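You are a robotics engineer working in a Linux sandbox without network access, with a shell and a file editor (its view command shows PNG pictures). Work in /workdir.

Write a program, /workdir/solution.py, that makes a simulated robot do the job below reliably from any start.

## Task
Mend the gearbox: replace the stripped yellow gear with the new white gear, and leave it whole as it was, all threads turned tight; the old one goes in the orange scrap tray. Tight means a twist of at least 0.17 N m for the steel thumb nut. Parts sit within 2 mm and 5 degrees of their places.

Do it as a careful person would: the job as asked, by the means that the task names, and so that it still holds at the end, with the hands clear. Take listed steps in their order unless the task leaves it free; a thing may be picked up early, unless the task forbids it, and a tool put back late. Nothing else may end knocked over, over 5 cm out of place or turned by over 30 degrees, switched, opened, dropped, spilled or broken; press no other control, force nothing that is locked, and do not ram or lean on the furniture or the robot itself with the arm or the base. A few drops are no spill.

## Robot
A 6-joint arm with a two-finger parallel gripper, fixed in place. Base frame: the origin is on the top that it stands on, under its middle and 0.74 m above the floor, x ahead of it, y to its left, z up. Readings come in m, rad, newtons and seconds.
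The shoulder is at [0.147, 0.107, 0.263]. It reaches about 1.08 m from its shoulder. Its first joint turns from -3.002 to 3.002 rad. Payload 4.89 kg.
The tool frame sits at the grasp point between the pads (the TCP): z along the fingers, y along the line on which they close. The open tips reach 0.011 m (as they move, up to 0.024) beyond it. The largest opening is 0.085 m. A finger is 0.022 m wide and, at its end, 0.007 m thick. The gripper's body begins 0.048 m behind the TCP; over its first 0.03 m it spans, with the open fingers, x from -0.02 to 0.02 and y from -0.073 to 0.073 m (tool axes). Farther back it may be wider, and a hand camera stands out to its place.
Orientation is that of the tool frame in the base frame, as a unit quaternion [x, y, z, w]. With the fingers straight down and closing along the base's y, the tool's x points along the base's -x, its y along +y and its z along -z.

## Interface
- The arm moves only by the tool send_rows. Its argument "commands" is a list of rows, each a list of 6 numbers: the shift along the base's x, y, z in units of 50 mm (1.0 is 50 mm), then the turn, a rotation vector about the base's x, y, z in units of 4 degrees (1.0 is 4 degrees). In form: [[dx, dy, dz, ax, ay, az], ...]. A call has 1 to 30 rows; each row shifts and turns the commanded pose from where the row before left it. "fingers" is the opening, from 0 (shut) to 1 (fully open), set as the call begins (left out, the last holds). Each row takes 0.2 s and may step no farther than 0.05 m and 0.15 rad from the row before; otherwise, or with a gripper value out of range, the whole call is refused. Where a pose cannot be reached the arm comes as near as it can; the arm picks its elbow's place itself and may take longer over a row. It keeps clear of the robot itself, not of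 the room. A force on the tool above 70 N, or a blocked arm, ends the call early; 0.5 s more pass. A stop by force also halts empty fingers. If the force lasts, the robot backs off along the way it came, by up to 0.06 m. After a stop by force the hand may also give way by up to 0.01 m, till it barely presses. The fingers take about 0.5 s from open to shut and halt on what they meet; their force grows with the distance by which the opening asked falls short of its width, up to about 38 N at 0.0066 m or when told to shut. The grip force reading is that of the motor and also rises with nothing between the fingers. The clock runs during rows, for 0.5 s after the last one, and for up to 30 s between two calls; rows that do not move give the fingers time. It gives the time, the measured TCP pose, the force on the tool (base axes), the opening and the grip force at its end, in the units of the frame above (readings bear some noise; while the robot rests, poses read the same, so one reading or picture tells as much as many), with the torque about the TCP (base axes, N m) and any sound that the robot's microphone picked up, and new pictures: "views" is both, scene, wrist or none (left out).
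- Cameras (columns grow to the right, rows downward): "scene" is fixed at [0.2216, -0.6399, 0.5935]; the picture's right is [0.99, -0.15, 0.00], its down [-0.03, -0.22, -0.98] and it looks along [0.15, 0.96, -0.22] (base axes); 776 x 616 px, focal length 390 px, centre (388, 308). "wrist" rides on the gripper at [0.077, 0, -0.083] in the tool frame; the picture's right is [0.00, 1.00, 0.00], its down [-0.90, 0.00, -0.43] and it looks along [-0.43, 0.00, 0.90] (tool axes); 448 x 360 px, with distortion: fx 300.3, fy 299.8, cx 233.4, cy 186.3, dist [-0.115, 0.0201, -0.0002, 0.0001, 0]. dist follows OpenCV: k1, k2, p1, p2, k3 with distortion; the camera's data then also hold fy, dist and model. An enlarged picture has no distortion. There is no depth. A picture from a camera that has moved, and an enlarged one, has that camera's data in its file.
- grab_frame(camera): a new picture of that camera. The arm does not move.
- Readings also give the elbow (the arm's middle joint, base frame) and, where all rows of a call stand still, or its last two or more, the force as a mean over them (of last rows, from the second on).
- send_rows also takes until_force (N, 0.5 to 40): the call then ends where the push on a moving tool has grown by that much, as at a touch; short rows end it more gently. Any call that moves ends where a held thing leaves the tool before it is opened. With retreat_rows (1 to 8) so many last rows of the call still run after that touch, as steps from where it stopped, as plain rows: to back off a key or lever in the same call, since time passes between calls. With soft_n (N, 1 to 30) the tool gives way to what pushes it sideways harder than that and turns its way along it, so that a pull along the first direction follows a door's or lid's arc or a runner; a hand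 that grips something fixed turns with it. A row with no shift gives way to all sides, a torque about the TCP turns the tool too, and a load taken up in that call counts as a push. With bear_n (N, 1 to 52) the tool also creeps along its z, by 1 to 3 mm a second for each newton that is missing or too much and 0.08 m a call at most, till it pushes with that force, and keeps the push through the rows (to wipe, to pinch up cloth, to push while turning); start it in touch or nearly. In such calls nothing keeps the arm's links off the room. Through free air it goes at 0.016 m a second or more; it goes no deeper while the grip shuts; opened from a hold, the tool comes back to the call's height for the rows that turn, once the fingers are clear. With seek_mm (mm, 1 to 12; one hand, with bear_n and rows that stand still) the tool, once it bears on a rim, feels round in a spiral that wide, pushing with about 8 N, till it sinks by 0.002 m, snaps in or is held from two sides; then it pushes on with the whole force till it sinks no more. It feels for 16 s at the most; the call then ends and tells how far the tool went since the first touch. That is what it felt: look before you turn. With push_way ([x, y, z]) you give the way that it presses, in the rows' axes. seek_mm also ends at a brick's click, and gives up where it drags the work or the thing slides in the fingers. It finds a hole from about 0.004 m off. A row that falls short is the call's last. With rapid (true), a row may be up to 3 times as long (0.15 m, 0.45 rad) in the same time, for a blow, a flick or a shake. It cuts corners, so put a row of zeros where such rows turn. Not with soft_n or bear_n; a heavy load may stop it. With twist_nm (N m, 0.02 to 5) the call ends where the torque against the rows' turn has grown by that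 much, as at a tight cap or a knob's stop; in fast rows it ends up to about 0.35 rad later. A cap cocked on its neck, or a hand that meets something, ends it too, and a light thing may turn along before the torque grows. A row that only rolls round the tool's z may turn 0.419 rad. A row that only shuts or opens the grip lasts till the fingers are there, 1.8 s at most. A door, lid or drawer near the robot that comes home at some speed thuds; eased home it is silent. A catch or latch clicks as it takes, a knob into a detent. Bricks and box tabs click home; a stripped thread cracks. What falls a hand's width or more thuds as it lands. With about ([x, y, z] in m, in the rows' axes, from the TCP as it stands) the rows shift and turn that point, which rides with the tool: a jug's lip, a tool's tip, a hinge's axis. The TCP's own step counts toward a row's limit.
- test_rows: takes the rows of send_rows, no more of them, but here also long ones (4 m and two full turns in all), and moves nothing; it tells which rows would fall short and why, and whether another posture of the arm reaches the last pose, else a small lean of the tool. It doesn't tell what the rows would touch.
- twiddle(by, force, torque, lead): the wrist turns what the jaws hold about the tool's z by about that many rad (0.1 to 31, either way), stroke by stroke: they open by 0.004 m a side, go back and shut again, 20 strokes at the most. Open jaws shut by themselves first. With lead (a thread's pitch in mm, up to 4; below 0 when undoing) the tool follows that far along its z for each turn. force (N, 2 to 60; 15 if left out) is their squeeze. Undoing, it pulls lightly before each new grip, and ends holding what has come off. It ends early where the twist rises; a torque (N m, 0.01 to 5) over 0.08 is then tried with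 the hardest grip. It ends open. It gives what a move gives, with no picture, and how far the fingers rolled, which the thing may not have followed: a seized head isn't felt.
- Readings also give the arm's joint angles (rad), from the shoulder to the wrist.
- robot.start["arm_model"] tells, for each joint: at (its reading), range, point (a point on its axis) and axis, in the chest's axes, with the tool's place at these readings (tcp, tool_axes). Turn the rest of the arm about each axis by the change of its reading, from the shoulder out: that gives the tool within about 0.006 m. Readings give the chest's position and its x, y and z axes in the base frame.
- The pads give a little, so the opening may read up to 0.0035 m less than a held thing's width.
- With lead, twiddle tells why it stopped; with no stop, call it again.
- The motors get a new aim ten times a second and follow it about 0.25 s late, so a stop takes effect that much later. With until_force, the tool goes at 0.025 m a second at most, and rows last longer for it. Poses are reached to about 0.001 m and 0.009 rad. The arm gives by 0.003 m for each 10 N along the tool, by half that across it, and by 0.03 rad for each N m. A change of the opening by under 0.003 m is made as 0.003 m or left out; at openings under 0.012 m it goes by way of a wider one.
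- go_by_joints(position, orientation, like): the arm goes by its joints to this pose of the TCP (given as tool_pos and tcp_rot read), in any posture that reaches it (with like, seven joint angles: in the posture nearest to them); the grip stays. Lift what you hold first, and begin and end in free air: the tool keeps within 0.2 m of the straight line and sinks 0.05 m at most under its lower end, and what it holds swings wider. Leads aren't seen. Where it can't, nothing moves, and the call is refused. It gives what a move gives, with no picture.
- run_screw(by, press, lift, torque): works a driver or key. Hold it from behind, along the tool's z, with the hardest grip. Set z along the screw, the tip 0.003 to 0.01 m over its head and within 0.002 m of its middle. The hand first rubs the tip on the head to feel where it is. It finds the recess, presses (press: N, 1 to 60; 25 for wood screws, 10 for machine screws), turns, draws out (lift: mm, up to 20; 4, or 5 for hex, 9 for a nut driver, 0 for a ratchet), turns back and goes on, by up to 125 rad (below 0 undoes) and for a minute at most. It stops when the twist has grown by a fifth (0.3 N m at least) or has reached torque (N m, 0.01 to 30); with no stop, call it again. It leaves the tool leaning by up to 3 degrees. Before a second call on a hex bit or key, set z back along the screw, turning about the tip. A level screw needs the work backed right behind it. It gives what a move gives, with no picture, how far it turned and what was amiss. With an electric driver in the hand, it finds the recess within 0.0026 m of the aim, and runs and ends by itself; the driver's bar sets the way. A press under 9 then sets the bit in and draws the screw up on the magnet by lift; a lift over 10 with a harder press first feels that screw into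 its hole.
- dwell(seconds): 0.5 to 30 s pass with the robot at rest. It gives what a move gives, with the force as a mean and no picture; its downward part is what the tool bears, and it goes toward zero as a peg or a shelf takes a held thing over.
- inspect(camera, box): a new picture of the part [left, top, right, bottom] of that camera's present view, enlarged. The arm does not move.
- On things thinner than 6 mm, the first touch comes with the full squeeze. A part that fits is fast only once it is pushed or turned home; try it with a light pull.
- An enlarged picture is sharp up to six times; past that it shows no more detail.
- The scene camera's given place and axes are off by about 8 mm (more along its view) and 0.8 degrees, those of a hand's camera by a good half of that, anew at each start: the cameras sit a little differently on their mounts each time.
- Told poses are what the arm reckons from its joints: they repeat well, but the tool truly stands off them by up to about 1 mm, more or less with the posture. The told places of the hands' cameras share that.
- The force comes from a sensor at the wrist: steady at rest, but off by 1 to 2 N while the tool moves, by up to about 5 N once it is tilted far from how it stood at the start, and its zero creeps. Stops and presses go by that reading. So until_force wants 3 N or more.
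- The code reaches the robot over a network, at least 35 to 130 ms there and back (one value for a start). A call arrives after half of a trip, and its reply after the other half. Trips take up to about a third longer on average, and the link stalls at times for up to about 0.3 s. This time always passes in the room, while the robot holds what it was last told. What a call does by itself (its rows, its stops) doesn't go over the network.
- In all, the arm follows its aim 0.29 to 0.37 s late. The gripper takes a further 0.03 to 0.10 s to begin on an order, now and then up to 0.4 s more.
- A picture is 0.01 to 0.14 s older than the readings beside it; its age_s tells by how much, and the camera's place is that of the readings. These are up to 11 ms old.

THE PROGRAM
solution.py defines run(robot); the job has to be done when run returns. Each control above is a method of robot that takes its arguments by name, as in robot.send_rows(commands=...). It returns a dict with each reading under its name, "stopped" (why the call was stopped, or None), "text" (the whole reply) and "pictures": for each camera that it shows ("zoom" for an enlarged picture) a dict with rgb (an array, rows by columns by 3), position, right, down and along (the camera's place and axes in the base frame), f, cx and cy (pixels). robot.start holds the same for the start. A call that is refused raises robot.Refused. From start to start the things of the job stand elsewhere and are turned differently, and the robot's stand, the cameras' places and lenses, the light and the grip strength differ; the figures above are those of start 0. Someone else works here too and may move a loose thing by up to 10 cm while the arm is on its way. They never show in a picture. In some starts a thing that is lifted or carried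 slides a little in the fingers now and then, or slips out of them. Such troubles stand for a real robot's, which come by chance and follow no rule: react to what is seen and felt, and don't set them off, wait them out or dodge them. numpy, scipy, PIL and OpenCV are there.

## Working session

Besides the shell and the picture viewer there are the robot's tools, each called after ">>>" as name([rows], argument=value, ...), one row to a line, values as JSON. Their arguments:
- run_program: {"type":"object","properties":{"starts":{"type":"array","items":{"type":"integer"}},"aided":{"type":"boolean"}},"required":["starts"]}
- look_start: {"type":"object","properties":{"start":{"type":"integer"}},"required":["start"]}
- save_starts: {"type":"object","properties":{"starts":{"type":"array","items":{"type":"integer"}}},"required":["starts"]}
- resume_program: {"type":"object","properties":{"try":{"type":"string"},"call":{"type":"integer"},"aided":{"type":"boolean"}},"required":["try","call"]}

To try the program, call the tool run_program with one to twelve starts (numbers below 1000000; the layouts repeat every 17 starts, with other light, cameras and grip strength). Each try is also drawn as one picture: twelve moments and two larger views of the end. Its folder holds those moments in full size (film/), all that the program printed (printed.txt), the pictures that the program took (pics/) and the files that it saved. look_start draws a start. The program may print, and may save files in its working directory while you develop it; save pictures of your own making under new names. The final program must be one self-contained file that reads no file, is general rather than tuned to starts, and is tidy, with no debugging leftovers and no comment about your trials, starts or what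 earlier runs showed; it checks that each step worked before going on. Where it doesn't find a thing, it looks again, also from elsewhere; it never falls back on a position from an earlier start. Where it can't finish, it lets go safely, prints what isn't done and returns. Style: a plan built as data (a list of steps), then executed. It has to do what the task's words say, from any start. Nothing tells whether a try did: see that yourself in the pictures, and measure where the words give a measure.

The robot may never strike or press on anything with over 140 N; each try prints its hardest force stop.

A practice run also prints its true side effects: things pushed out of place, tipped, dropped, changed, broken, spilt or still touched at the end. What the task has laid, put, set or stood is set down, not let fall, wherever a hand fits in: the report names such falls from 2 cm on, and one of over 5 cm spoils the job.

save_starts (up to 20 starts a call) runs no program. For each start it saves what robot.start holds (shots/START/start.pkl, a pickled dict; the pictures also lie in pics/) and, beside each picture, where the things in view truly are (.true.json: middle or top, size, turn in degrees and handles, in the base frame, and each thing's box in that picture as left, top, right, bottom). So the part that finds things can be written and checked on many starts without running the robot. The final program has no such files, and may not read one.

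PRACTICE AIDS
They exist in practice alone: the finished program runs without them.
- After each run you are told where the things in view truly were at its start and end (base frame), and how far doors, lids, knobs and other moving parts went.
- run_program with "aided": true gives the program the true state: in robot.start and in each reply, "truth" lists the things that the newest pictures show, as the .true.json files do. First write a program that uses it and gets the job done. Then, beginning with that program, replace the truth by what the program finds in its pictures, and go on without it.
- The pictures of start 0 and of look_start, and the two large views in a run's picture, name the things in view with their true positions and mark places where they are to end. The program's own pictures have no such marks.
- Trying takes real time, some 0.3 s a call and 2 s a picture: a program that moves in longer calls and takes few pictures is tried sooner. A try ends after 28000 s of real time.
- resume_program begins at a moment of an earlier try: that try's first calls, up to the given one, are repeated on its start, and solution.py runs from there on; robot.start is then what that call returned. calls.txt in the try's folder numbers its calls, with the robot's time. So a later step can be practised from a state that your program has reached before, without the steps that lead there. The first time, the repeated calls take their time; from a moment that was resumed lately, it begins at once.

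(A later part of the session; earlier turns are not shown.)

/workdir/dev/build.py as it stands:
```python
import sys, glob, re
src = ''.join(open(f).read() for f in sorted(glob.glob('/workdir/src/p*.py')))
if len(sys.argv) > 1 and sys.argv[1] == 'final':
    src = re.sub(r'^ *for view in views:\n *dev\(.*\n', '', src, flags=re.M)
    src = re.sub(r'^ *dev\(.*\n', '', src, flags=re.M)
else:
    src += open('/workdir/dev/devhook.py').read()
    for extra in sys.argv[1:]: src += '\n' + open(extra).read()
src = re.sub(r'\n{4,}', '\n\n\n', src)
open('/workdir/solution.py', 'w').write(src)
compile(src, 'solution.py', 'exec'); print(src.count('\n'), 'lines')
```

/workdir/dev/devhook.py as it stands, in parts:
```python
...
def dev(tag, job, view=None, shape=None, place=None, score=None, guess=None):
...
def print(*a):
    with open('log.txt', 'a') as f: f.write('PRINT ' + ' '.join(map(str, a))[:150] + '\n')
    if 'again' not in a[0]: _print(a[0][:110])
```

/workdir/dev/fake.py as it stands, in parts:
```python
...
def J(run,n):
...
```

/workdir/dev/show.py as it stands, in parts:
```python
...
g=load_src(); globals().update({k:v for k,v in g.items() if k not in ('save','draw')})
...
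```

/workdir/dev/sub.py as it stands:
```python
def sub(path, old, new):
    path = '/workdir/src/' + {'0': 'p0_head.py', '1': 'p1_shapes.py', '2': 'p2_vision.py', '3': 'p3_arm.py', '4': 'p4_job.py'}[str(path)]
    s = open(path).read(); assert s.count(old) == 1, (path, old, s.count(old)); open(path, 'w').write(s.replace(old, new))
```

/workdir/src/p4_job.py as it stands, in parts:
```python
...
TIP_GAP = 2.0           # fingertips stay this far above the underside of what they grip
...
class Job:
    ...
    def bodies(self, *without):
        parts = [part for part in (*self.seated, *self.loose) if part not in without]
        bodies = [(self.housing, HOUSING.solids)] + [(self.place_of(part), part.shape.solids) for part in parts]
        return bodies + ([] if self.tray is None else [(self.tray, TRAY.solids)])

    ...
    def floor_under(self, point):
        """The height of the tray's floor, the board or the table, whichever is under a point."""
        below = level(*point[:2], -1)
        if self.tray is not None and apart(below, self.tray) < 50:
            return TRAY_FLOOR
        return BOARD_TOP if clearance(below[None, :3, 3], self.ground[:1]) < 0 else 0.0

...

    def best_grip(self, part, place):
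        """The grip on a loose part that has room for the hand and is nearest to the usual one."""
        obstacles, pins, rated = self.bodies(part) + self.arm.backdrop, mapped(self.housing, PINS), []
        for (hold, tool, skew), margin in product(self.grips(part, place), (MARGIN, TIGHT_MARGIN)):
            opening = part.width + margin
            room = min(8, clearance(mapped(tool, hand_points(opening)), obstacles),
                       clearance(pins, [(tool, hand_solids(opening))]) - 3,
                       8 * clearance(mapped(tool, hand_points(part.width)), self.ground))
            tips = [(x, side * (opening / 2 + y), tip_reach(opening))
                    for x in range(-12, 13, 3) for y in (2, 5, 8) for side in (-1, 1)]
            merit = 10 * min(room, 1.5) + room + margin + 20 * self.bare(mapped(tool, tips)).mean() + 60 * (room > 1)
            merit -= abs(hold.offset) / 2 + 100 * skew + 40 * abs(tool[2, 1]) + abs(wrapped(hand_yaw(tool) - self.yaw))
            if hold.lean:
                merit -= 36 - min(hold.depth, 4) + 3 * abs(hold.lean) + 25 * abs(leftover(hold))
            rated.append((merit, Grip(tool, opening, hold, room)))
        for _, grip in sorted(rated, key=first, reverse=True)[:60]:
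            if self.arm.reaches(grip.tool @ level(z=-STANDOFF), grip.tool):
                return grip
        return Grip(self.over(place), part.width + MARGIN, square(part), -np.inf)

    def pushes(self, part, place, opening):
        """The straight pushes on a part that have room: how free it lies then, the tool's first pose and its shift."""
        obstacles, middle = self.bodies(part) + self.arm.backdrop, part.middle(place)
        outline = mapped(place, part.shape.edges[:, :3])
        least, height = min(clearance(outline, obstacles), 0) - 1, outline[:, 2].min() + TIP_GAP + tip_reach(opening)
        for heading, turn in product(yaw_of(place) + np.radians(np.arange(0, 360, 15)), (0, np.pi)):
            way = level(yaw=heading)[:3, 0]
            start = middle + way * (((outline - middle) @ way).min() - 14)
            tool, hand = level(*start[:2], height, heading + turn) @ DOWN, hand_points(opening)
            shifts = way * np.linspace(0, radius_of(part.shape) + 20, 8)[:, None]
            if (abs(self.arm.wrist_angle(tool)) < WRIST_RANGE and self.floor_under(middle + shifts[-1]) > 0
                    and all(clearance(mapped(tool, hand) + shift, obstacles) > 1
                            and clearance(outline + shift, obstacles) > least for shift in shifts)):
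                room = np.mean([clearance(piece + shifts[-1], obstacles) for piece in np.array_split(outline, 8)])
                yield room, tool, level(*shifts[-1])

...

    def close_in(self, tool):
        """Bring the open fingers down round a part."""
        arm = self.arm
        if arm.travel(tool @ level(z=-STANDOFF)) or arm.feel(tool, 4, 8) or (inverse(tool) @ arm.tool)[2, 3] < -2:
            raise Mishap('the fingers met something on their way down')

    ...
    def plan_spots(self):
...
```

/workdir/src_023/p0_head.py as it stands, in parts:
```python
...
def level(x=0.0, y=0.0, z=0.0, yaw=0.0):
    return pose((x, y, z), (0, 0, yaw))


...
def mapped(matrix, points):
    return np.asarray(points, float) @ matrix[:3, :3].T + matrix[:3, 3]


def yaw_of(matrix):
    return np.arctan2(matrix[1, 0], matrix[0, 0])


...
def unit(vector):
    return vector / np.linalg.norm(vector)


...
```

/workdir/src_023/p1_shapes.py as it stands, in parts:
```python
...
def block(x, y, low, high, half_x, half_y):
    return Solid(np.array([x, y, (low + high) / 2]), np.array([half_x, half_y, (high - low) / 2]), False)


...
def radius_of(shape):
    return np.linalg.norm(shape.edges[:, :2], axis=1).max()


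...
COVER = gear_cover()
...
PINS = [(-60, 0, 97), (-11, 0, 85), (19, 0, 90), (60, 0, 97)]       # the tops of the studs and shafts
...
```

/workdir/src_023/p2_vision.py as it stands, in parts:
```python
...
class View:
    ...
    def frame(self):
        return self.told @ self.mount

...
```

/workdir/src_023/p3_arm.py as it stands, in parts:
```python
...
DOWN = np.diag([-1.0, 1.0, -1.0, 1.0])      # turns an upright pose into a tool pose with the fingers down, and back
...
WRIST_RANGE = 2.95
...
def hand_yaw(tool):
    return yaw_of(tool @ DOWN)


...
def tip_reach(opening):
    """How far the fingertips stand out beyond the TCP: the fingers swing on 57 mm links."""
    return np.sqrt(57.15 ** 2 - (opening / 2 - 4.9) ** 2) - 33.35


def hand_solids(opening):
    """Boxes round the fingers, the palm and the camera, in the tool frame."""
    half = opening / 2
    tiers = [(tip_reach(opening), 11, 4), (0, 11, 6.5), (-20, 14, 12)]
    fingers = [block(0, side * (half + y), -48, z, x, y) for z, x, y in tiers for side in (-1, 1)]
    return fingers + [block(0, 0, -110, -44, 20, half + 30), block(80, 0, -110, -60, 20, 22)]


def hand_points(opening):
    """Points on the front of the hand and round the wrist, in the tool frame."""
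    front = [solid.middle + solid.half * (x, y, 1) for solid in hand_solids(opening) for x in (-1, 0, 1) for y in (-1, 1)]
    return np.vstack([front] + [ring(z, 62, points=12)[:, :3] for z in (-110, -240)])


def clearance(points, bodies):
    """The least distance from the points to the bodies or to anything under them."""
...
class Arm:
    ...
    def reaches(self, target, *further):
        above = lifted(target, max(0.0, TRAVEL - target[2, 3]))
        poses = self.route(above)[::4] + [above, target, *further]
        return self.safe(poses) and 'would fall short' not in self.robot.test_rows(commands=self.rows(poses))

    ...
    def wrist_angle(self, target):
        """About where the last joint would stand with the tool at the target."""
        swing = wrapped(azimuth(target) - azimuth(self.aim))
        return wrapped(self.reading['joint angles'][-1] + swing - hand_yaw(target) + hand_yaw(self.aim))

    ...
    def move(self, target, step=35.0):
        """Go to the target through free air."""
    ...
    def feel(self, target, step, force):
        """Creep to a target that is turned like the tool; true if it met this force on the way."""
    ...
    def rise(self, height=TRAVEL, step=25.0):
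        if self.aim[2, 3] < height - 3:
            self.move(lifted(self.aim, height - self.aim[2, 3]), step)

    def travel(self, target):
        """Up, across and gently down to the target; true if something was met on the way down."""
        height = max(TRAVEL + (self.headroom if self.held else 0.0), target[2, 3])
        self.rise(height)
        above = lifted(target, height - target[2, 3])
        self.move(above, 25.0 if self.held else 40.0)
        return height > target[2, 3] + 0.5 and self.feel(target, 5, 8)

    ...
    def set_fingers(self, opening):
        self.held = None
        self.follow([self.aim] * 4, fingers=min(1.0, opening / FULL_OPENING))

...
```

```bash
cd /workdir && cut -c1-190 $(ls -d runs/*_start224 | tail -1)/log.txt | head -40
```

```text
1126.2 board tcp [540.0 33.1 137.0] yaw -1.9 lean [-0.00 0.00] F [-0.1 0.5 -0.1] M [-0.07 -0.04 -0.02] w 36.0 ff 0  
1126.2 step put the blue cover on
1128.6 examine blue cover #1 s=0.98 at [530.2 33.4 8.0] yaw -2.0 tilt 0.0
1128.6 grip [10.  0.  2.] opening 44 room -4.2 tcp [540.0 33.1 137.0] yaw -1.9 lean [-0.00 0.00] F [0.2 0.7 0.1] M [-0.09 0.01 -0.02] w 36.0 ff 0  
1142.4 pushed tcp [468.0 35.4 34.5] yaw -1.7 lean [-0.35 -0.11] F [-1.1 0.4 0.4] M [-0.03 -0.12 0.01] w 9.9 ff 0 stopped in row 11: the force on the tool changed by as much as was ask 
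PRINT the fingers had no room round the blue cover; trying again
1143.8 mishap tcp [463.9 35.3 34.4] yaw -1.9 lean [-0.00 0.00] F [0.5 0.2 -0.5] M [-0.01 0.03 -0.03] w 9.9 ff 0  
        truth blue gear cover [0.554, 0.032, 0.012] -2.0 180
1149.2 examine blue cover #3 s=0.98 at [554.6 32.4 8.0] yaw -2.0 tilt 0.0
1149.2 grip [0. 0. 2.] opening 44 room -3.7 tcp [555.9 32.6 136.6] yaw -1.9 lean [-0.00 0.00] F [0.0 0.5 -0.3] M [-0.08 -0.04 -0.04] w 9.9 ff 0  
1161.2 pushed tcp [467.9 35.7 33.7] yaw -1.7 lean [-0.35 -0.11] F [-1.7 -0.2 0.4] M [0.03 -0.12 0.09] w 9.9 ff 0 stopped in row 3: the force on the tool changed by as much as was aske 
PRINT the fingers had no room round the blue cover; trying again
1162.7 mishap tcp [463.8 35.5 33.9] yaw -1.8 lean [-0.00 0.00] F [0.2 0.2 -0.3] M [-0.02 -0.01 -0.03] w 9.9 ff 0  
        truth blue gear cover [0.554, 0.032, 0.012] -2.0 180
1168.0 examine blue cover #5 s=0.98 at [555.0 32.5 8.0] yaw -2.0 tilt 0.0
1168.0 grip [0. 0. 2.] opening 44 room -3.7 tcp [555.5 32.0 137.0] yaw -2.5 lean [0.23 0.11] F [0.2 0.2 0.0] M [-0.03 0.00 -0.04] w 9.9 ff 0  
1180.1 pushed tcp [467.8 35.7 34.2] yaw -1.8 lean [-0.23 0.00] F [-1.4 0.9 0.8] M [-0.08 -0.09 0.10] w 9.9 ff 0 stopped in row 3: the force on the tool changed by as much as was aske 
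PRINT the fingers had no room round the blue cover; trying again
1181.5 mishap tcp [463.3 35.8 34.1] yaw -1.9 lean [0.12 0.11] F [0.7 0.5 -0.4] M [-0.07 0.06 -0.01] w 9.9 ff 0  
        truth blue gear cover [0.554, 0.032, 0.012] -2.0 180
1186.8 examine blue cover #7 s=0.98 at [555.2 32.3 8.0] yaw -2.0 tilt 0.0
1186.8 grip [0. 0. 2.] opening 44 room -3.7 tcp [555.9 32.6 136.9] yaw -1.9 lean [0.12 0.11] F [-0.2 0.1 -0.4] M [-0.03 -0.08 -0.02] w 9.9 ff 0  
1199.0 pushed tcp [467.9 35.9 33.9] yaw -1.7 lean [-0.35 -0.11] F [-2.0 0.1 0.5] M [0.02 -0.13 0.10] w 9.9 ff 0 stopped in row 3: the force on the tool changed by as much as was aske 
PRINT the fingers had no room round the blue cover; trying again
1200.5 mishap tcp [463.5 35.5 34.0] yaw -1.9 lean [0.12 0.11] F [0.6 0.4 0.3] M [-0.05 0.06 -0.02] w 9.9 ff 0  
        truth blue gear cover [0.554, 0.032, 0.012] -2.0 180
1205.7 examine blue cover #9 s=0.98 at [555.1 32.4 8.0] yaw -2.0 tilt 0.0
1205.7 grip [0. 0. 2.] opening 44 room -3.7 tcp [556.0 32.4 136.8] yaw -2.5 lean [0.46 -0.12] F [-0.3 0.5 0.0] M [-0.07 -0.07 -0.03] w 9.9 ff 0  
PRINT the fingers had no room round the blue cover; trying again
1216.7 mishap tcp [467.3 35.6 34.5] yaw -2.1 lean [0.11 -0.12] F [0.5 0.6 0.0] M [-0.08 0.04 -0.02] w 9.9 ff 0 stopped in row 22: the force on the tool changed by as much as was ask 
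        truth blue gear cover [0.554, 0.032, 0.012] -2.0 180
1222.1 examine blue cover #11 s=0.98 at [555.2 32.2 8.0] yaw -2.0 tilt 0.0
1222.1 grip [0. 0. 2.] opening 44 room -3.5 tcp [555.5 32.1 136.8] yaw -2.1 lean [-0.11 0.00] F [-0.1 0.5 0.0] M [-0.07 -0.05 -0.02] w 9.9 ff 0  
1234.1 pushed tcp [468.3 35.3 34.1] yaw -1.8 lean [-0.57 -0.11] F [-0.2 0.5 -0.3] M [-0.07 -0.04 -0.03] w 9.9 ff 0 stopped in row 3: the force on the tool changed by as much as was aske 
PRINT the fingers had no room round the blue cover; trying again
1235.5 mishap tcp [464.6 35.4 33.9] yaw -2.1 lean [-0.23 0.00] F [0.5 0.5 -0.2] M [-0.06 0.04 -0.02] w 9.9 ff 0  
        truth blue gear cover [0.555, 0.032, 0.012] -2.0 180
1240.9 examine blue cover #13 s=0.98 at [555.4 32.5 8.0] yaw -1.9 tilt 0.0
1240.9 grip [0. 0. 2.] opening 44 room -3.9 tcp [555.9 32.3 136.7] yaw -1.9 lean [0.34 -0.23] F [-0.1 0.8 -0.1] M [-0.12 -0.05 -0.03] w 9.9 ff 0  
1253.1 pushed tcp [468.3 35.0 34.7] yaw -1.7 lean [-0.00 -0.11] F [-0.1 0.8 -0.3] M [-0.11 -0.03 -0.03] w 9.9 ff 0 stopped in row 3: the force on the tool changed by as much as was aske 
```

```bash
cd /workdir && PYTHONPATH=dev python - <<'EOF'
from sub import sub
sub(3,'''    """Boxes round the fingers, the palm and the camera, in the tool frame."""
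    half = opening / 2
    tiers = [(tip_reach(opening), 11, 4), (0, 11, 6.5), (-20, 14, 12)]
    fingers = [block(0, side * (half + y), -48, z, x, y) for z, x, y in tiers for side in (-1, 1)]
    return fingers + [block(0, 0, -110, -44, 20, half + 30), block(80, 0, -110, -60, 20, 22)]
''','''    """Boxes round the fingers, the palm, the knuckles and the camera, in the tool frame."""
    half = opening / 2
    tiers = [(tip_reach(opening), 11, 4), (0, 11, 6.5), (-22, 14, 15)]
    fingers = [block(0, side * (half + y), -48, z, x, y) for z, x, y in tiers for side in (-1, 1)]
    palm, knuckles = block(0, 0, -110, -44, 20, 47 + half / 2), block(0, 0, -110, -58, 14, 62 + half / 4)
    return fingers + [palm, knuckles, block(80, 0, -110, -60, 20, 22)]
''')
sub(4,'''    def best_grip(self, part, place):
        """The grip on a loose part that has room for the hand and is nearest to the usual one."""
        obstacles, pins, rated = self.bodies(part) + self.arm.backdrop, mapped(self.housing, PINS), []
''','''    def room(self, tool, opening, obstacles):
        """The least distance from the hand in this pose to the obstacles, and to the studs and shafts."""
        return min(clearance(mapped(tool, hand_points(opening)), obstacles),
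                   clearance(mapped(self.housing, PINS), [(tool, hand_solids(opening))]) - 3)

    def best_grip(self, part, place):
        """The grip on a loose part that has room for the hand and is nearest to the usual one."""
        obstacles, rated = self.bodies(part) + self.arm.backdrop, []
''')
sub(4,'''            room = min(8, clearance(mapped(tool, hand_points(opening)), obstacles),
                       clearance(pins, [(tool, hand_solids(opening))]) - 3,
''','''            room = min(8, self.room(tool, opening, obstacles),
''')
s=open('src/p4_job.py').read()
a=s.index("    def pushes("); b=s.index("    def close_in")
s=s[:a]+'''    def pushes(self, part, place):
        """The straight pushes on a part that have room: how free it lies then, the tool's first pose and its shift."""
        obstacles, middle = self.bodies(part) + self.arm.backdrop, part.middle(place)
        outline = mapped(place, part.shape.edges[:, :3])
        least, height = min(clearance(outline, obstacles), 0) - 1, outline[:, 2].min() + TIP_GAP + tip_reach(0)
        for heading, turn in product(yaw_of(place) + np.radians(range(0, 360, 15)), np.radians(range(0, 360, 90))):
            way = level(yaw=heading)[:3, 0]
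            start = middle + way * (((outline - middle) @ way).min() - 14)
            tool = level(*start[:2], height, heading + turn) @ DOWN
            shifts = way * np.linspace(0, radius_of(part.shape) + 20, 12)[:, None]
            if (abs(self.arm.wrist_angle(tool)) < WRIST_RANGE and self.floor_under(middle + shifts[-1]) > 0
                    and all(self.room(level(*shift) @ tool, 0, obstacles) > 1
                            and clearance(outline + shift, obstacles) > least for shift in shifts)):
                freedom = np.mean([clearance(piece + shifts[-1], obstacles) for piece in np.array_split(outline, 8)])
                yield freedom, tool, level(*shifts[-1])

    def push_clear(self, part, place):
        """Push a part that the fingers can't get round away from what is near; false if there is no way to."""
        arm = self.arm
        for _, tool, shift in sorted(self.pushes(part, place), key=first, reverse=True):
            if arm.reaches(tool, shift @ tool):
                arm.set_fingers(0)
                if not arm.travel(tool):
                    arm.feel(shift @ tool, 3, 8)
                    dev('pushed', self)
                    self.loose[part], self.tried = level(*(arm.tool - tool)[:2, 3]) @ place, []
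                    arm.move(level(*-4 * unit(shift[:3, 3])) @ arm.aim)
                arm.rise()
                return True
        return False

'''+s[b:]
open('src/p4_job.py','w').write(s)
EOF
cat > /tmp/t.py <<'EOF'
import sys; sys.path.insert(0,'/workdir/dev')
from fake import *
j,v,d=J('023_start224',101)
t=time.time()
for r,tool,sh in j.pushes(COVER,d['place']): print(round(r,1),tool[:3,3].round(),round(np.degrees(hand_yaw(tool))),sh[:3,3].round())
print(time.time()-t)
import glob,re
for run in sorted(glob.glob('/workdir/runs/021*')):
    run=run.split('/')[-1]; txt=open(f'/workdir/runs/{run}/log.txt').read()
    n=int(re.findall(r'examine white gear #(\d+)',txt)[0]); 
    n=int(re.findall(r'housing #(\d+)',txt)[0])
    j,v,d=J(run,n); j.arm.travel=lambda t:None
    out=[]; g['dev']=lambda tag,*a: out.append(tag)
    j.plan_spots(); print(run,out[-1]); print(' '*12,re.findall(r'gap .*?}',txt)[-1])
EOF
python /tmp/t.py; python dev/build.py dev/x_resume.py
```

```text
11.1 [442.  36.  34.] 88 [95. -3. -0.]
0.8202660083770752
021_start201 gap 18: {'blue ': [-10.0, -100.0], 'black': [140.0, -60.0], 'alumi': [-140.0, 0.0], 'steel': [110.0, -140.0], 'red d': [-130.0, -90.0], 'first': [-180.0, -60.0], 'secon': [200.0, -40.0]}
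             gap 18: {'blue ': [0.0, -100.0], 'black': [140.0, -60.0], 'alumi': [-140.0, 0.0], 'steel': [-120.0, -100.0], 'red d': [120.0, -140.0], 'first': [-180.0, -60.0], 'secon': [200.0, -40.0]}
021_start202 gap 18: {'blue ': [-10.0, -100.0], 'black': [-140.0, -0.0], 'alumi': [-140.0, -80.0], 'steel': [110.0, -130.0], 'red d': [200.0, 0.0], 'first': [-200.0, -40.0], 'secon': [200.0, -70.0]}
             gap 18: {'blue ': [0.0, -100.0], 'black': [-140.0, -0.0], 'alumi': [-120.0, -100.0], 'steel': [120.0, -140.0], 'red d': [200.0, 0.0], 'first': [-180.0, -60.0], 'secon': [200.0, -70.0]}
021_start203 gap 18: {'blue ': [-10.0, -100.0], 'black': [110.0, -100.0], 'alumi': [-140.0, 0.0], 'steel': [-140.0, -80.0], 'red d': [170.0, -110.0], 'first': [-200.0, -40.0], 'secon': [210.0, 40.0]}
             gap 18: {'blue ': [0.0, -100.0], 'black': [120.0, -100.0], 'alumi': [-140.0, 0.0], 'steel': [-120.0, -100.0], 'red d': [180.0, -110.0], 'first': [-180.0, -60.0], 'secon': [230.0, 10.0]}
021_start204 gap 18: {'blue ': [-10.0, -100.0], 'black': [110.0, -130.0], 'alumi': [-140.0, 0.0], 'steel': [-140.0, -80.0], 'red d': [200.0, 10.0], 'first': [-200.0, -40.0], 'secon': [210.0, -60.0]}
             gap 18: {'blue ': [-0.0, -100.0], 'black': [-140.0, 0.0], 'alumi': [-120.0, -100.0], 'steel': [120.0, -130.0], 'red d': [200.0, 10.0], 'first': [-180.0, -60.0], 'secon': [210.0, -60.0]}
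021_start205 gap 18: {'blue ': [-10.0, -100.0], 'black': [140.0, -60.0], 'alumi': [-140.0, 0.0], 'steel': [110.0, -140.0], 'red d': [190.0, 0.0], 'first': [-130.0, -70.0], 'secon': [200.0, -70.0]}
             gap 18: {'blue ': [0.0, -100.0], 'black': [140.0, -60.0], 'alumi': [-140.0, 0.0], 'steel': [-120.0, -100.0], 'red d': [190.0, 0.0], 'first': [-180.0, -60.0], 'secon': [110.0, -130.0]}
021_start206 gap 18: {'blue ': [-10.0, -100.0], 'black': [110.0, -120.0], 'alumi': [-140.0, 0.0], 'steel': [-140.0, -80.0], 'red d': [200.0, 30.0], 'first': [-200.0, -40.0], 'secon': [210.0, -40.0]}
             gap 18: {'blue ': [0.0, -100.0], 'black': [120.0, -120.0], 'alumi': [-140.0, 0.0], 'steel': [-120.0, -100.0], 'red d': [210.0, 0.0], 'first': [-180.0, -60.0], 'secon': [180.0, -110.0]}
021_start207 gap 18: {'blue ': [-10.0, -100.0], 'black': [140.0, -60.0], 'alumi': [-140.0, -0.0], 'steel': [110.0, -140.0], 'red d': [190.0, 0.0], 'first': [-130.0, -70.0], 'secon': [200.0, -70.0]}
             gap 18: {'blue ': [-0.0, -100.0], 'black': [140.0, -60.0], 'alumi': [-140.0, -0.0], 'steel': [-120.0, -100.0], 'red d': [190.0, 0.0], 'first': [-180.0, -60.0], 'secon': [110.0, -130.0]}
021_start208 gap 18: {'blue ': [-10.0, -100.0], 'black': [140.0, -60.0], 'alumi': [-140.0, 0.0], 'steel': [110.0, -140.0], 'red d': [190.0, -0.0], 'first': [-130.0, -70.0], 'secon': [200.0, -70.0]}
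             gap 18: {'blue ': [0.0, -100.0], 'black': [140.0, -60.0], 'alumi': [-140.0, 0.0], 'steel': [-120.0, -100.0], 'red d': [190.0, -0.0], 'first': [-180.0, -60.0], 'secon': [110.0, -130.0]}
021_start209 gap 18: {'blue ': [-10.0, -100.0], 'black': [110.0, -130.0], 'alumi': [-140.0, 0.0], 'steel': [-140.0, -80.0], 'red d': [200.0, 20.0], 'first': [-200.0, -40.0], 'secon': [170.0, -120.0]}
             gap 18: {'blue ': [-0.0, -100.0], 'black': [-140.0, 0.0], 'alumi': [-120.0, -100.0], 'steel': [120.0, -130.0], 'red d': [210.0, 10.0], 'first': [-180.0, -60.0], 'secon': [180.0, -120.0]}
021_start214 gap 18: {'blue ': [-10.0, -100.0], 'black': [110.0, -100.0], 'alumi': [-140.0, -0.0], 'steel': [-140.0, -80.0], 'red d': [170.0, -90.0], 'first': [-200.0, -40.0], 'secon': [220.0, -80.0]}
             gap 3: {'blue ': [140.0, -80.0], 'black': [250.0, 0.0], 'alumi': [180.0, -140.0], 'steel': [240.0, -80.0], 'red d': [230.0, -140.0], 'first': [280.0, -50.0], 'secon': [280.0, -100.0]}
1557 lines
```

>>> resume_program(try="023_start224", call=461, aided=true)

```text
start 224: the program ran to its end; ended at 1271 s after 73 calls; force stops 0; side effects: gear worn was dropped, not set down; picture: runs/027_start224/film.png
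truly, at the start (base frame, m): new white gear middle [0.84, 0.1, 0.017], turned 24.0 degrees; black gear middle [0.564, 0.095, 0.059], turned 0.0 degrees; aluminium gear middle [0.534, 0.095, 0.068], turned 0.0 degrees; steel output gear middle [0.564, 0.095, 0.082], turned 0.0 degrees; blue gear cover middle [0.545, 0.095, 0.082], turned 0.0 degrees; red output disc middle [0.564, 0.095, 0.092], turned 0.0 degrees; steel thumb nut middle [0.485, 0.095, 0.093], turned 0.0 degrees; steel thumb nut middle [0.605, 0.095, 0.093], turned 0.0 degrees; stripped yellow gear middle [0.534, 0.095, 0.05], turned 0.0 degrees; gear scrap top [0.305, 0.165, 0.012], turned 0.0 degrees
truly, at the end (base frame, m): new white gear middle [0.534, 0.095, 0.05], turned 27.0 degrees; black gear middle [0.563, 0.095, 0.059], turned 1.0 degrees; aluminium gear middle [0.533, 0.095, 0.068], turned 2.0 degrees; steel output gear middle [0.563, 0.095, 0.082], turned -62.0 degrees; blue gear cover middle [0.545, 0.095, 0.082], turned 0.0 degrees; red output disc middle [0.735, 0.095, 0.013], turned 0.0 degrees; steel thumb nut middle [0.416, 0.026, 0.015], turned -82.0 degrees; steel thumb nut middle [0.655, -0.036, 0.015], turned -66.0 degrees; stripped yellow gear middle [0.317, 0.15, 0.021], turned 0.0 degrees; gear scrap top [0.305, 0.165, 0.012], turned 0.0 degrees; gearbox housing middle [0.544, 0.095, 0.053], turned 0.0 degrees; green work board middle [0.545, 0.075, 0.009], turned 0.0 degrees; orange scrap tray middle [0.305, 0.165, 0.021], turned 0.0 degrees; gearbox leaflet middle [0.509, 0.409, 0.133], turned 3.0 degrees
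The gearbox is mended.
```

```bash
cd /workdir && cut -c1-170 $(ls -d runs/*_start224 | tail -1)/log.txt | head -30
```

```text
1126.2 board tcp [540.0 33.1 137.0] yaw -1.9 lean [-0.00 0.00] F [-0.1 0.6 0.0] M [-0.08 -0.02 -0.02] w 36.0 ff 0  
1126.2 step put the blue cover on
1129.1 examine blue cover #1 s=0.98 at [530.0 33.3 8.0] yaw -2.0 tilt 0.0
1129.1 grip [-30.   0.   2.] opening 44 room -4.6 tcp [499.9 34.0 136.9] yaw -1.9 lean [-0.11 0.00] F [0.5 0.2 -0.1] M [-0.01 0.03 -0.02] w 36.0 ff 0  
1146.5 pushed tcp [480.1 35.2 34.0] yaw 87.7 lean [-0.24 -0.08] F [-0.1 0.3 -0.1] M [-0.04 -0.05 -0.02] w 0.0 ff 32 stopped in row 15: the force on the tool changed by as
PRINT the fingers had no room round the blue cover; trying again
1150.4 mishap tcp [475.8 35.0 137.4] yaw 87.7 lean [-0.24 -0.08] F [0.2 0.1 -0.6] M [-0.01 0.00 -0.03] w 0.0 ff 32  
        truth blue gear cover [0.563, 0.031, 0.012] -2.0 180
1157.5 examine blue cover #3 s=0.98 at [564.0 32.0 8.0] yaw -2.4 tilt 0.0
1157.5 grip [60.  0.  2.] opening 36 room -1.8 tcp [587.4 31.1 136.8] yaw -1.4 lean [0.34 -0.23] F [0.1 0.6 -0.1] M [-0.08 -0.01 -0.03] w 36.0 ff 0  
1179.1 pushed tcp [571.9 32.6 34.2] yaw 87.6 lean [0.16 -0.00] F [-0.8 0.2 -0.1] M [-0.07 -0.04 -0.02] w 0.0 ff 32  
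PRINT the fingers had no room round the blue cover; trying again
1182.9 mishap tcp [568.2 32.7 137.6] yaw 87.6 lean [0.00 0.00] F [0.2 0.3 -0.6] M [-0.04 0.01 -0.01] w 0.0 ff 32  
        truth blue gear cover [0.651, 0.028, 0.012] -3.0 180
1190.2 examine blue cover #5 s=0.98 at [652.2 28.5 8.0] yaw -2.6 tilt 0.0
1190.2 grip [10.  0.  2.] opening 44 room 8.0 tcp [659.7 29.6 137.1] yaw -2.4 lean [-0.00 -0.11] F [0.0 0.5 -0.4] M [-0.07 -0.04 -0.03] w 36.0 ff 0  
1203.6 gripped blue cover tcp [662.0 28.8 33.8] yaw -2.4 lean [-0.11 0.00] F [-0.7 0.3 2.7] M [-0.10 0.16 0.00] w 29.9 ff 40  
PRINT the blue cover has to be laid straight first; trying again
1207.8 mishap tcp [662.2 28.7 168.1] yaw -2.5 lean [-0.00 -0.11] F [0.4 0.2 -1.6] M [-0.04 0.01 -0.03] w 29.9 ff 40  
        truth blue gear cover [0.651, 0.029, 0.146] -2.0 180
1220.2 touch 0.4 blue cover tcp [555.5 -4.3 33.8] yaw -0.3 lean [-0.00 -0.23] F [-0.1 0.6 0.3] M [-0.09 -0.09 -0.01] w 29.9 ff 40 stopped in row 12: the force on the tool
1226.8 examine blue cover #7 s=0.97 at [545.3 -4.2 8.5] yaw -0.3 tilt 0.0
1226.8 grip [0. 0. 2.] opening 44 room 8.0 tcp [545.8 -4.6 137.4] yaw 0.1 lean [0.00 -0.23] F [0.2 0.1 -0.1] M [0.00 -0.01 -0.03] w 40.5 ff 0  
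1239.9 gripped blue cover tcp [545.2 -3.9 32.7] yaw -0.3 lean [-0.34 0.12] F [-0.4 0.8 0.0] M [-0.10 -0.09 -0.02] w 29.9 ff 40  
1246.0 housing #8 s=0.81 at [545.2 95.6 0.5] yaw 0.0 tilt 0.0
1248.2 in hand blue cover #9 s=0.87 at [545.1 96.3 112.8] yaw 0.1 tilt 0.8 rel [0.04 0.15 24.14][0.6 -0.4]
1256.2 push 0 9.2 blue cover tcp [545.6 95.7 111.8] yaw 0.1 lean [0.11 -0.11] F [0.2 0.5 0.8] M [-0.07 -0.05 -0.01] w 29.9 ff 40 stopped in row 8: the force on the tool c
1263.7 push 1 -0.1 blue cover tcp [545.4 95.8 102.5] yaw 0.1 lean [0.11 0.34] F [-0.2 0.6 0.6] M [-0.06 -0.06 -0.02] w 29.9 ff 40 stopped in row 12: the force on the tool
1268.5 housing #10 s=0.68 at [545.2 95.7 0.5] yaw 0.1 tilt 0.0
1270.5 examine blue cover #11 s=0.90 at [545.6 95.8 78.5] yaw 0.1 tilt 0.0
```

```bash
cd /workdir && python dev/build.py
```

```text
1538 lines
```

>>> run_program(starts=[265,282,299,316], aided=true)

```text
start 265: the program ran to its end; ended at 1424 s after 508 calls; force stops 0; side effects: none; picture: runs/028_start265/film.png
truly, at the start (base frame, m): new white gear middle [0.082, -0.68, 0.017], turned 102.0 degrees; black gear middle [0.095, -0.514, 0.059], turned -90.0 degrees; aluminium gear middle [0.095, -0.484, 0.068], turned -90.0 degrees; steel output gear middle [0.095, -0.514, 0.082], turned -90.0 degrees; blue gear cover middle [0.095, -0.495, 0.082], turned -90.0 degrees; red output disc middle [0.095, -0.514, 0.092], turned -90.0 degrees; steel thumb nut middle [0.095, -0.435, 0.093], turned -90.0 degrees; steel thumb nut middle [0.095, -0.555, 0.093], turned -90.0 degrees; gear scrap top [0.165, -0.255, 0.012], turned -90.0 degrees; gearbox leaflet middle [0.366, -0.435, 0.133], turned -85.0 degrees; teal t-shirt middle [0.305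, -0.021, 0.039], its own corners (two of the hem, then the upper outer ends) [[0.3, -0.102, 0.006], [0.282, -0.026, 0.005], [0.403, -0.005, 0.005], [0.232, -0.082, 0.007]], the middle of its top edge [0.358, 0.071, 0.006], 17% lying open; white basket middle [0.315, -0.03, 0.04], turned 0.0 degrees; orange scrap tray middle [0.165, -0.255, 0.021], turned -90.0 degrees
truly, at the end (base frame, m): new white gear middle [0.097, -0.482, 0.05], turned 98.0 degrees; black gear middle [0.096, -0.512, 0.059], turned -90.0 degrees; aluminium gear middle [0.097, -0.482, 0.068], turned -90.0 degrees; steel output gear middle [0.097, -0.512, 0.081], turned -90.0 degrees; blue gear cover middle [0.097, -0.493, 0.082], turned -90.0 degrees; red output disc middle [0.097, -0.512, 0.092], turned -90.0 degrees; steel thumb nut middle [0.097, -0.433, 0.093], turned 163.0 degrees; steel thumb nut middle [0.097, -0.553, 0.093], turned 165.0 degrees; gearbox housing middle [0.097, -0.493, 0.053], turned -90.0 degrees; green work board middle [0.075, -0.495, 0.009], turned -90.0 degrees; gearbox leaflet middle [0.366, -0.435, 0.133], turned -85.0 degrees
The gearbox is mended.

start 282: the program ran to its end; ended at 1527 s after 520 calls; force stops 0; side effects: none; picture: runs/028_start282/film.png
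truly, at the start (base frame, m): new white gear middle [0.082, -0.68, 0.017], turned 102.0 degrees; black gear middle [0.095, -0.514, 0.059], turned -90.0 degrees; aluminium gear middle [0.095, -0.484, 0.068], turned -90.0 degrees; steel output gear middle [0.095, -0.514, 0.082], turned -90.0 degrees; blue gear cover middle [0.095, -0.495, 0.082], turned -90.0 degrees; red output disc middle [0.095, -0.514, 0.092], turned -90.0 degrees; steel thumb nut middle [0.095, -0.435, 0.093], turned -90.0 degrees; steel thumb nut middle [0.095, -0.555, 0.093], turned -90.0 degrees; stripped yellow gear middle [0.095, -0.484, 0.05], turned -90.0 degrees; gear scrap top [0.165, -0.255, 0.012], turned -90.0 degrees
truly, at the end (base frame, m): new white gear middle [0.095, -0.482, 0.05], turned 98.0 degrees; black gear middle [0.095, -0.511, 0.059], turned -90.0 degrees; aluminium gear middle [0.096, -0.482, 0.068], turned -90.0 degrees; steel output gear middle [0.095, -0.512, 0.081], turned -90.0 degrees; blue gear cover middle [0.096, -0.492, 0.082], turned -90.0 degrees; red output disc middle [0.095, -0.511, 0.091], turned -90.0 degrees; steel thumb nut middle [0.096, -0.433, 0.093], turned 167.0 degrees; steel thumb nut middle [0.095, -0.553, 0.093], turned 161.0 degrees; stripped yellow gear middle [0.165, -0.273, 0.021], turned -90.0 degrees; gear scrap top [0.165, -0.255, 0.012], turned -90.0 degrees; gearbox housing middle [0.095, -0.493, 0.053], turned -90.0 degrees; green work board middle [0.075, -0.495, 0.009], turned -90.0 degrees; gearbox leaflet middle [0.366, -0.435, 0.133], turned -85.0 degrees; orange scrap tray middle [0.165, -0.255, 0.021], turned -90.0 degrees
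The gearbox is mended.

start 299: the program ran to its end; ended at 1511 s after 508 calls; force stops 0; side effects: none; picture: runs/028_start299/film.png
truly, at the start (base frame, m): new white gear middle [0.082, -0.68, 0.017], turned 102.0 degrees; black gear middle [0.095, -0.514, 0.059], turned -90.0 degrees; aluminium gear middle [0.095, -0.484, 0.068], turned -90.0 degrees; steel output gear middle [0.095, -0.514, 0.082], turned -90.0 degrees; blue gear cover middle [0.095, -0.495, 0.082], turned -90.0 degrees; red output disc middle [0.095, -0.514, 0.092], turned -90.0 degrees; steel thumb nut middle [0.095, -0.435, 0.093], turned -90.0 degrees; steel thumb nut middle [0.095, -0.555, 0.093], turned -90.0 degrees; stripped yellow gear middle [0.095, -0.484, 0.05], turned -90.0 degrees; gear scrap top [0.165, -0.255, 0.012], turned -90.0 degrees
truly, at the end (base frame, m): new white gear middle [0.096, -0.482, 0.05], turned 98.0 degrees; black gear middle [0.096, -0.512, 0.059], turned -90.0 degrees; aluminium gear middle [0.096, -0.482, 0.068], turned -90.0 degrees; steel output gear middle [0.096, -0.512, 0.082], turned -90.0 degrees; blue gear cover middle [0.096, -0.493, 0.082], turned -90.0 degrees; red output disc middle [0.096, -0.512, 0.092], turned -90.0 degrees; steel thumb nut middle [0.096, -0.433, 0.093], turned 165.0 degrees; steel thumb nut middle [0.096, -0.553, 0.093], turned 166.0 degrees; stripped yellow gear middle [0.165, -0.273, 0.021], turned -90.0 degrees; gear scrap top [0.165, -0.255, 0.012], turned -90.0 degrees; gearbox housing middle [0.096, -0.493, 0.053], turned -90.0 degrees; green work board middle [0.075, -0.495, 0.009], turned -90.0 degrees; gearbox leaflet middle [0.366, -0.435, 0.133], turned -85.0 degrees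; orange scrap tray middle [0.165, -0.255, 0.021], turned -90.0 degrees
The gearbox is mended.

start 316: the program ran to its end; ended at 1602 s after 562 calls; force stops 0; side effects: none; picture: runs/028_start316/film.png
truly, at the start (base frame, m): new white gear middle [0.082, -0.68, 0.017], turned 102.0 degrees; black gear middle [0.095, -0.514, 0.059], turned -90.0 degrees; aluminium gear middle [0.095, -0.484, 0.068], turned -90.0 degrees; steel output gear middle [0.095, -0.514, 0.082], turned -90.0 degrees; blue gear cover middle [0.095, -0.495, 0.082], turned -90.0 degrees; red output disc middle [0.095, -0.514, 0.092], turned -90.0 degrees; steel thumb nut middle [0.095, -0.435, 0.093], turned -90.0 degrees; steel thumb nut middle [0.095, -0.555, 0.093], turned -90.0 degrees; stripped yellow gear middle [0.095, -0.484, 0.05], turned -90.0 degrees; gear scrap top [0.165, -0.255, 0.012], turned -90.0 degrees
truly, at the end (base frame, m): new white gear middle [0.096, -0.482, 0.05], turned 105.0 degrees; black gear middle [0.096, -0.512, 0.059], turned -67.0 degrees; aluminium gear middle [0.096, -0.482, 0.068], turned -90.0 degrees; steel output gear middle [0.096, -0.512, 0.081], turned 179.0 degrees; blue gear cover middle [0.097, -0.494, 0.082], turned -90.0 degrees; red output disc middle [0.096, -0.513, 0.091], turned -91.0 degrees; steel thumb nut middle [0.097, -0.434, 0.093], turned 163.0 degrees; steel thumb nut middle [0.096, -0.554, 0.093], turned 165.0 degrees; stripped yellow gear middle [0.165, -0.273, 0.021], turned -90.0 degrees; gear scrap top [0.165, -0.255, 0.012], turned -90.0 degrees; gearbox housing middle [0.096, -0.494, 0.053], turned -91.0 degrees; green work board middle [0.075, -0.495, 0.009], turned -90.0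 degrees; gearbox leaflet middle [0.366, -0.435, 0.133], turned -85.0 degrees; orange scrap tray middle [0.165, -0.255, 0.021], turned -90.0 degrees
The gearbox is mended.
```

```bash
cd /workdir && python dev/story.py 028 300; grep -h "gap " runs/028*/log.txt | cut -c1-230
```

```text
== 265 MENDED
== 282 MENDED
== 299 MENDED
== 316 MENDED
   put black on : slip
   put steel on : MISS
   put blue cover o : w w w w w
  51.4 gap 18: {'blue ': [140.0, -100.0], 'black': [140.0, 70.0], 'alumi': [-140.0, 50.0], 'steel': [250.0, -0.0], 'red d': [200.0, 70.0], 'first': [250.0, -70.0], 'secon': [260.0, 70.0]} tcp [95.4 -495.6 136.6] yaw -90.1 lean [-0
  51.5 gap 18: {'blue ': [140.0, -100.0], 'black': [140.0, 70.0], 'alumi': [-140.0, 50.0], 'steel': [250.0, 0.0], 'red d': [200.0, 70.0], 'first': [250.0, -70.0], 'secon': [260.0, 70.0]} tcp [94.6 -495.8 136.8] yaw -90.2 lean [-0.
  53.0 gap 18: {'blue ': [140.0, -100.0], 'black': [140.0, 70.0], 'alumi': [-140.0, 50.0], 'steel': [250.0, 0.0], 'red d': [200.0, 70.0], 'first': [250.0, -70.0], 'secon': [260.0, 70.0]} tcp [94.8 -495.6 137.2] yaw -89.7 lean [0.0
  53.5 gap 18: {'blue ': [140.0, -100.0], 'black': [140.0, 70.0], 'alumi': [-140.0, 50.0], 'steel': [250.0, 0.0], 'red d': [200.0, 70.0], 'first': [250.0, -70.0], 'secon': [260.0, 70.0]} tcp [96.1 -494.5 136.6] yaw -90.5 lean [-0.
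```

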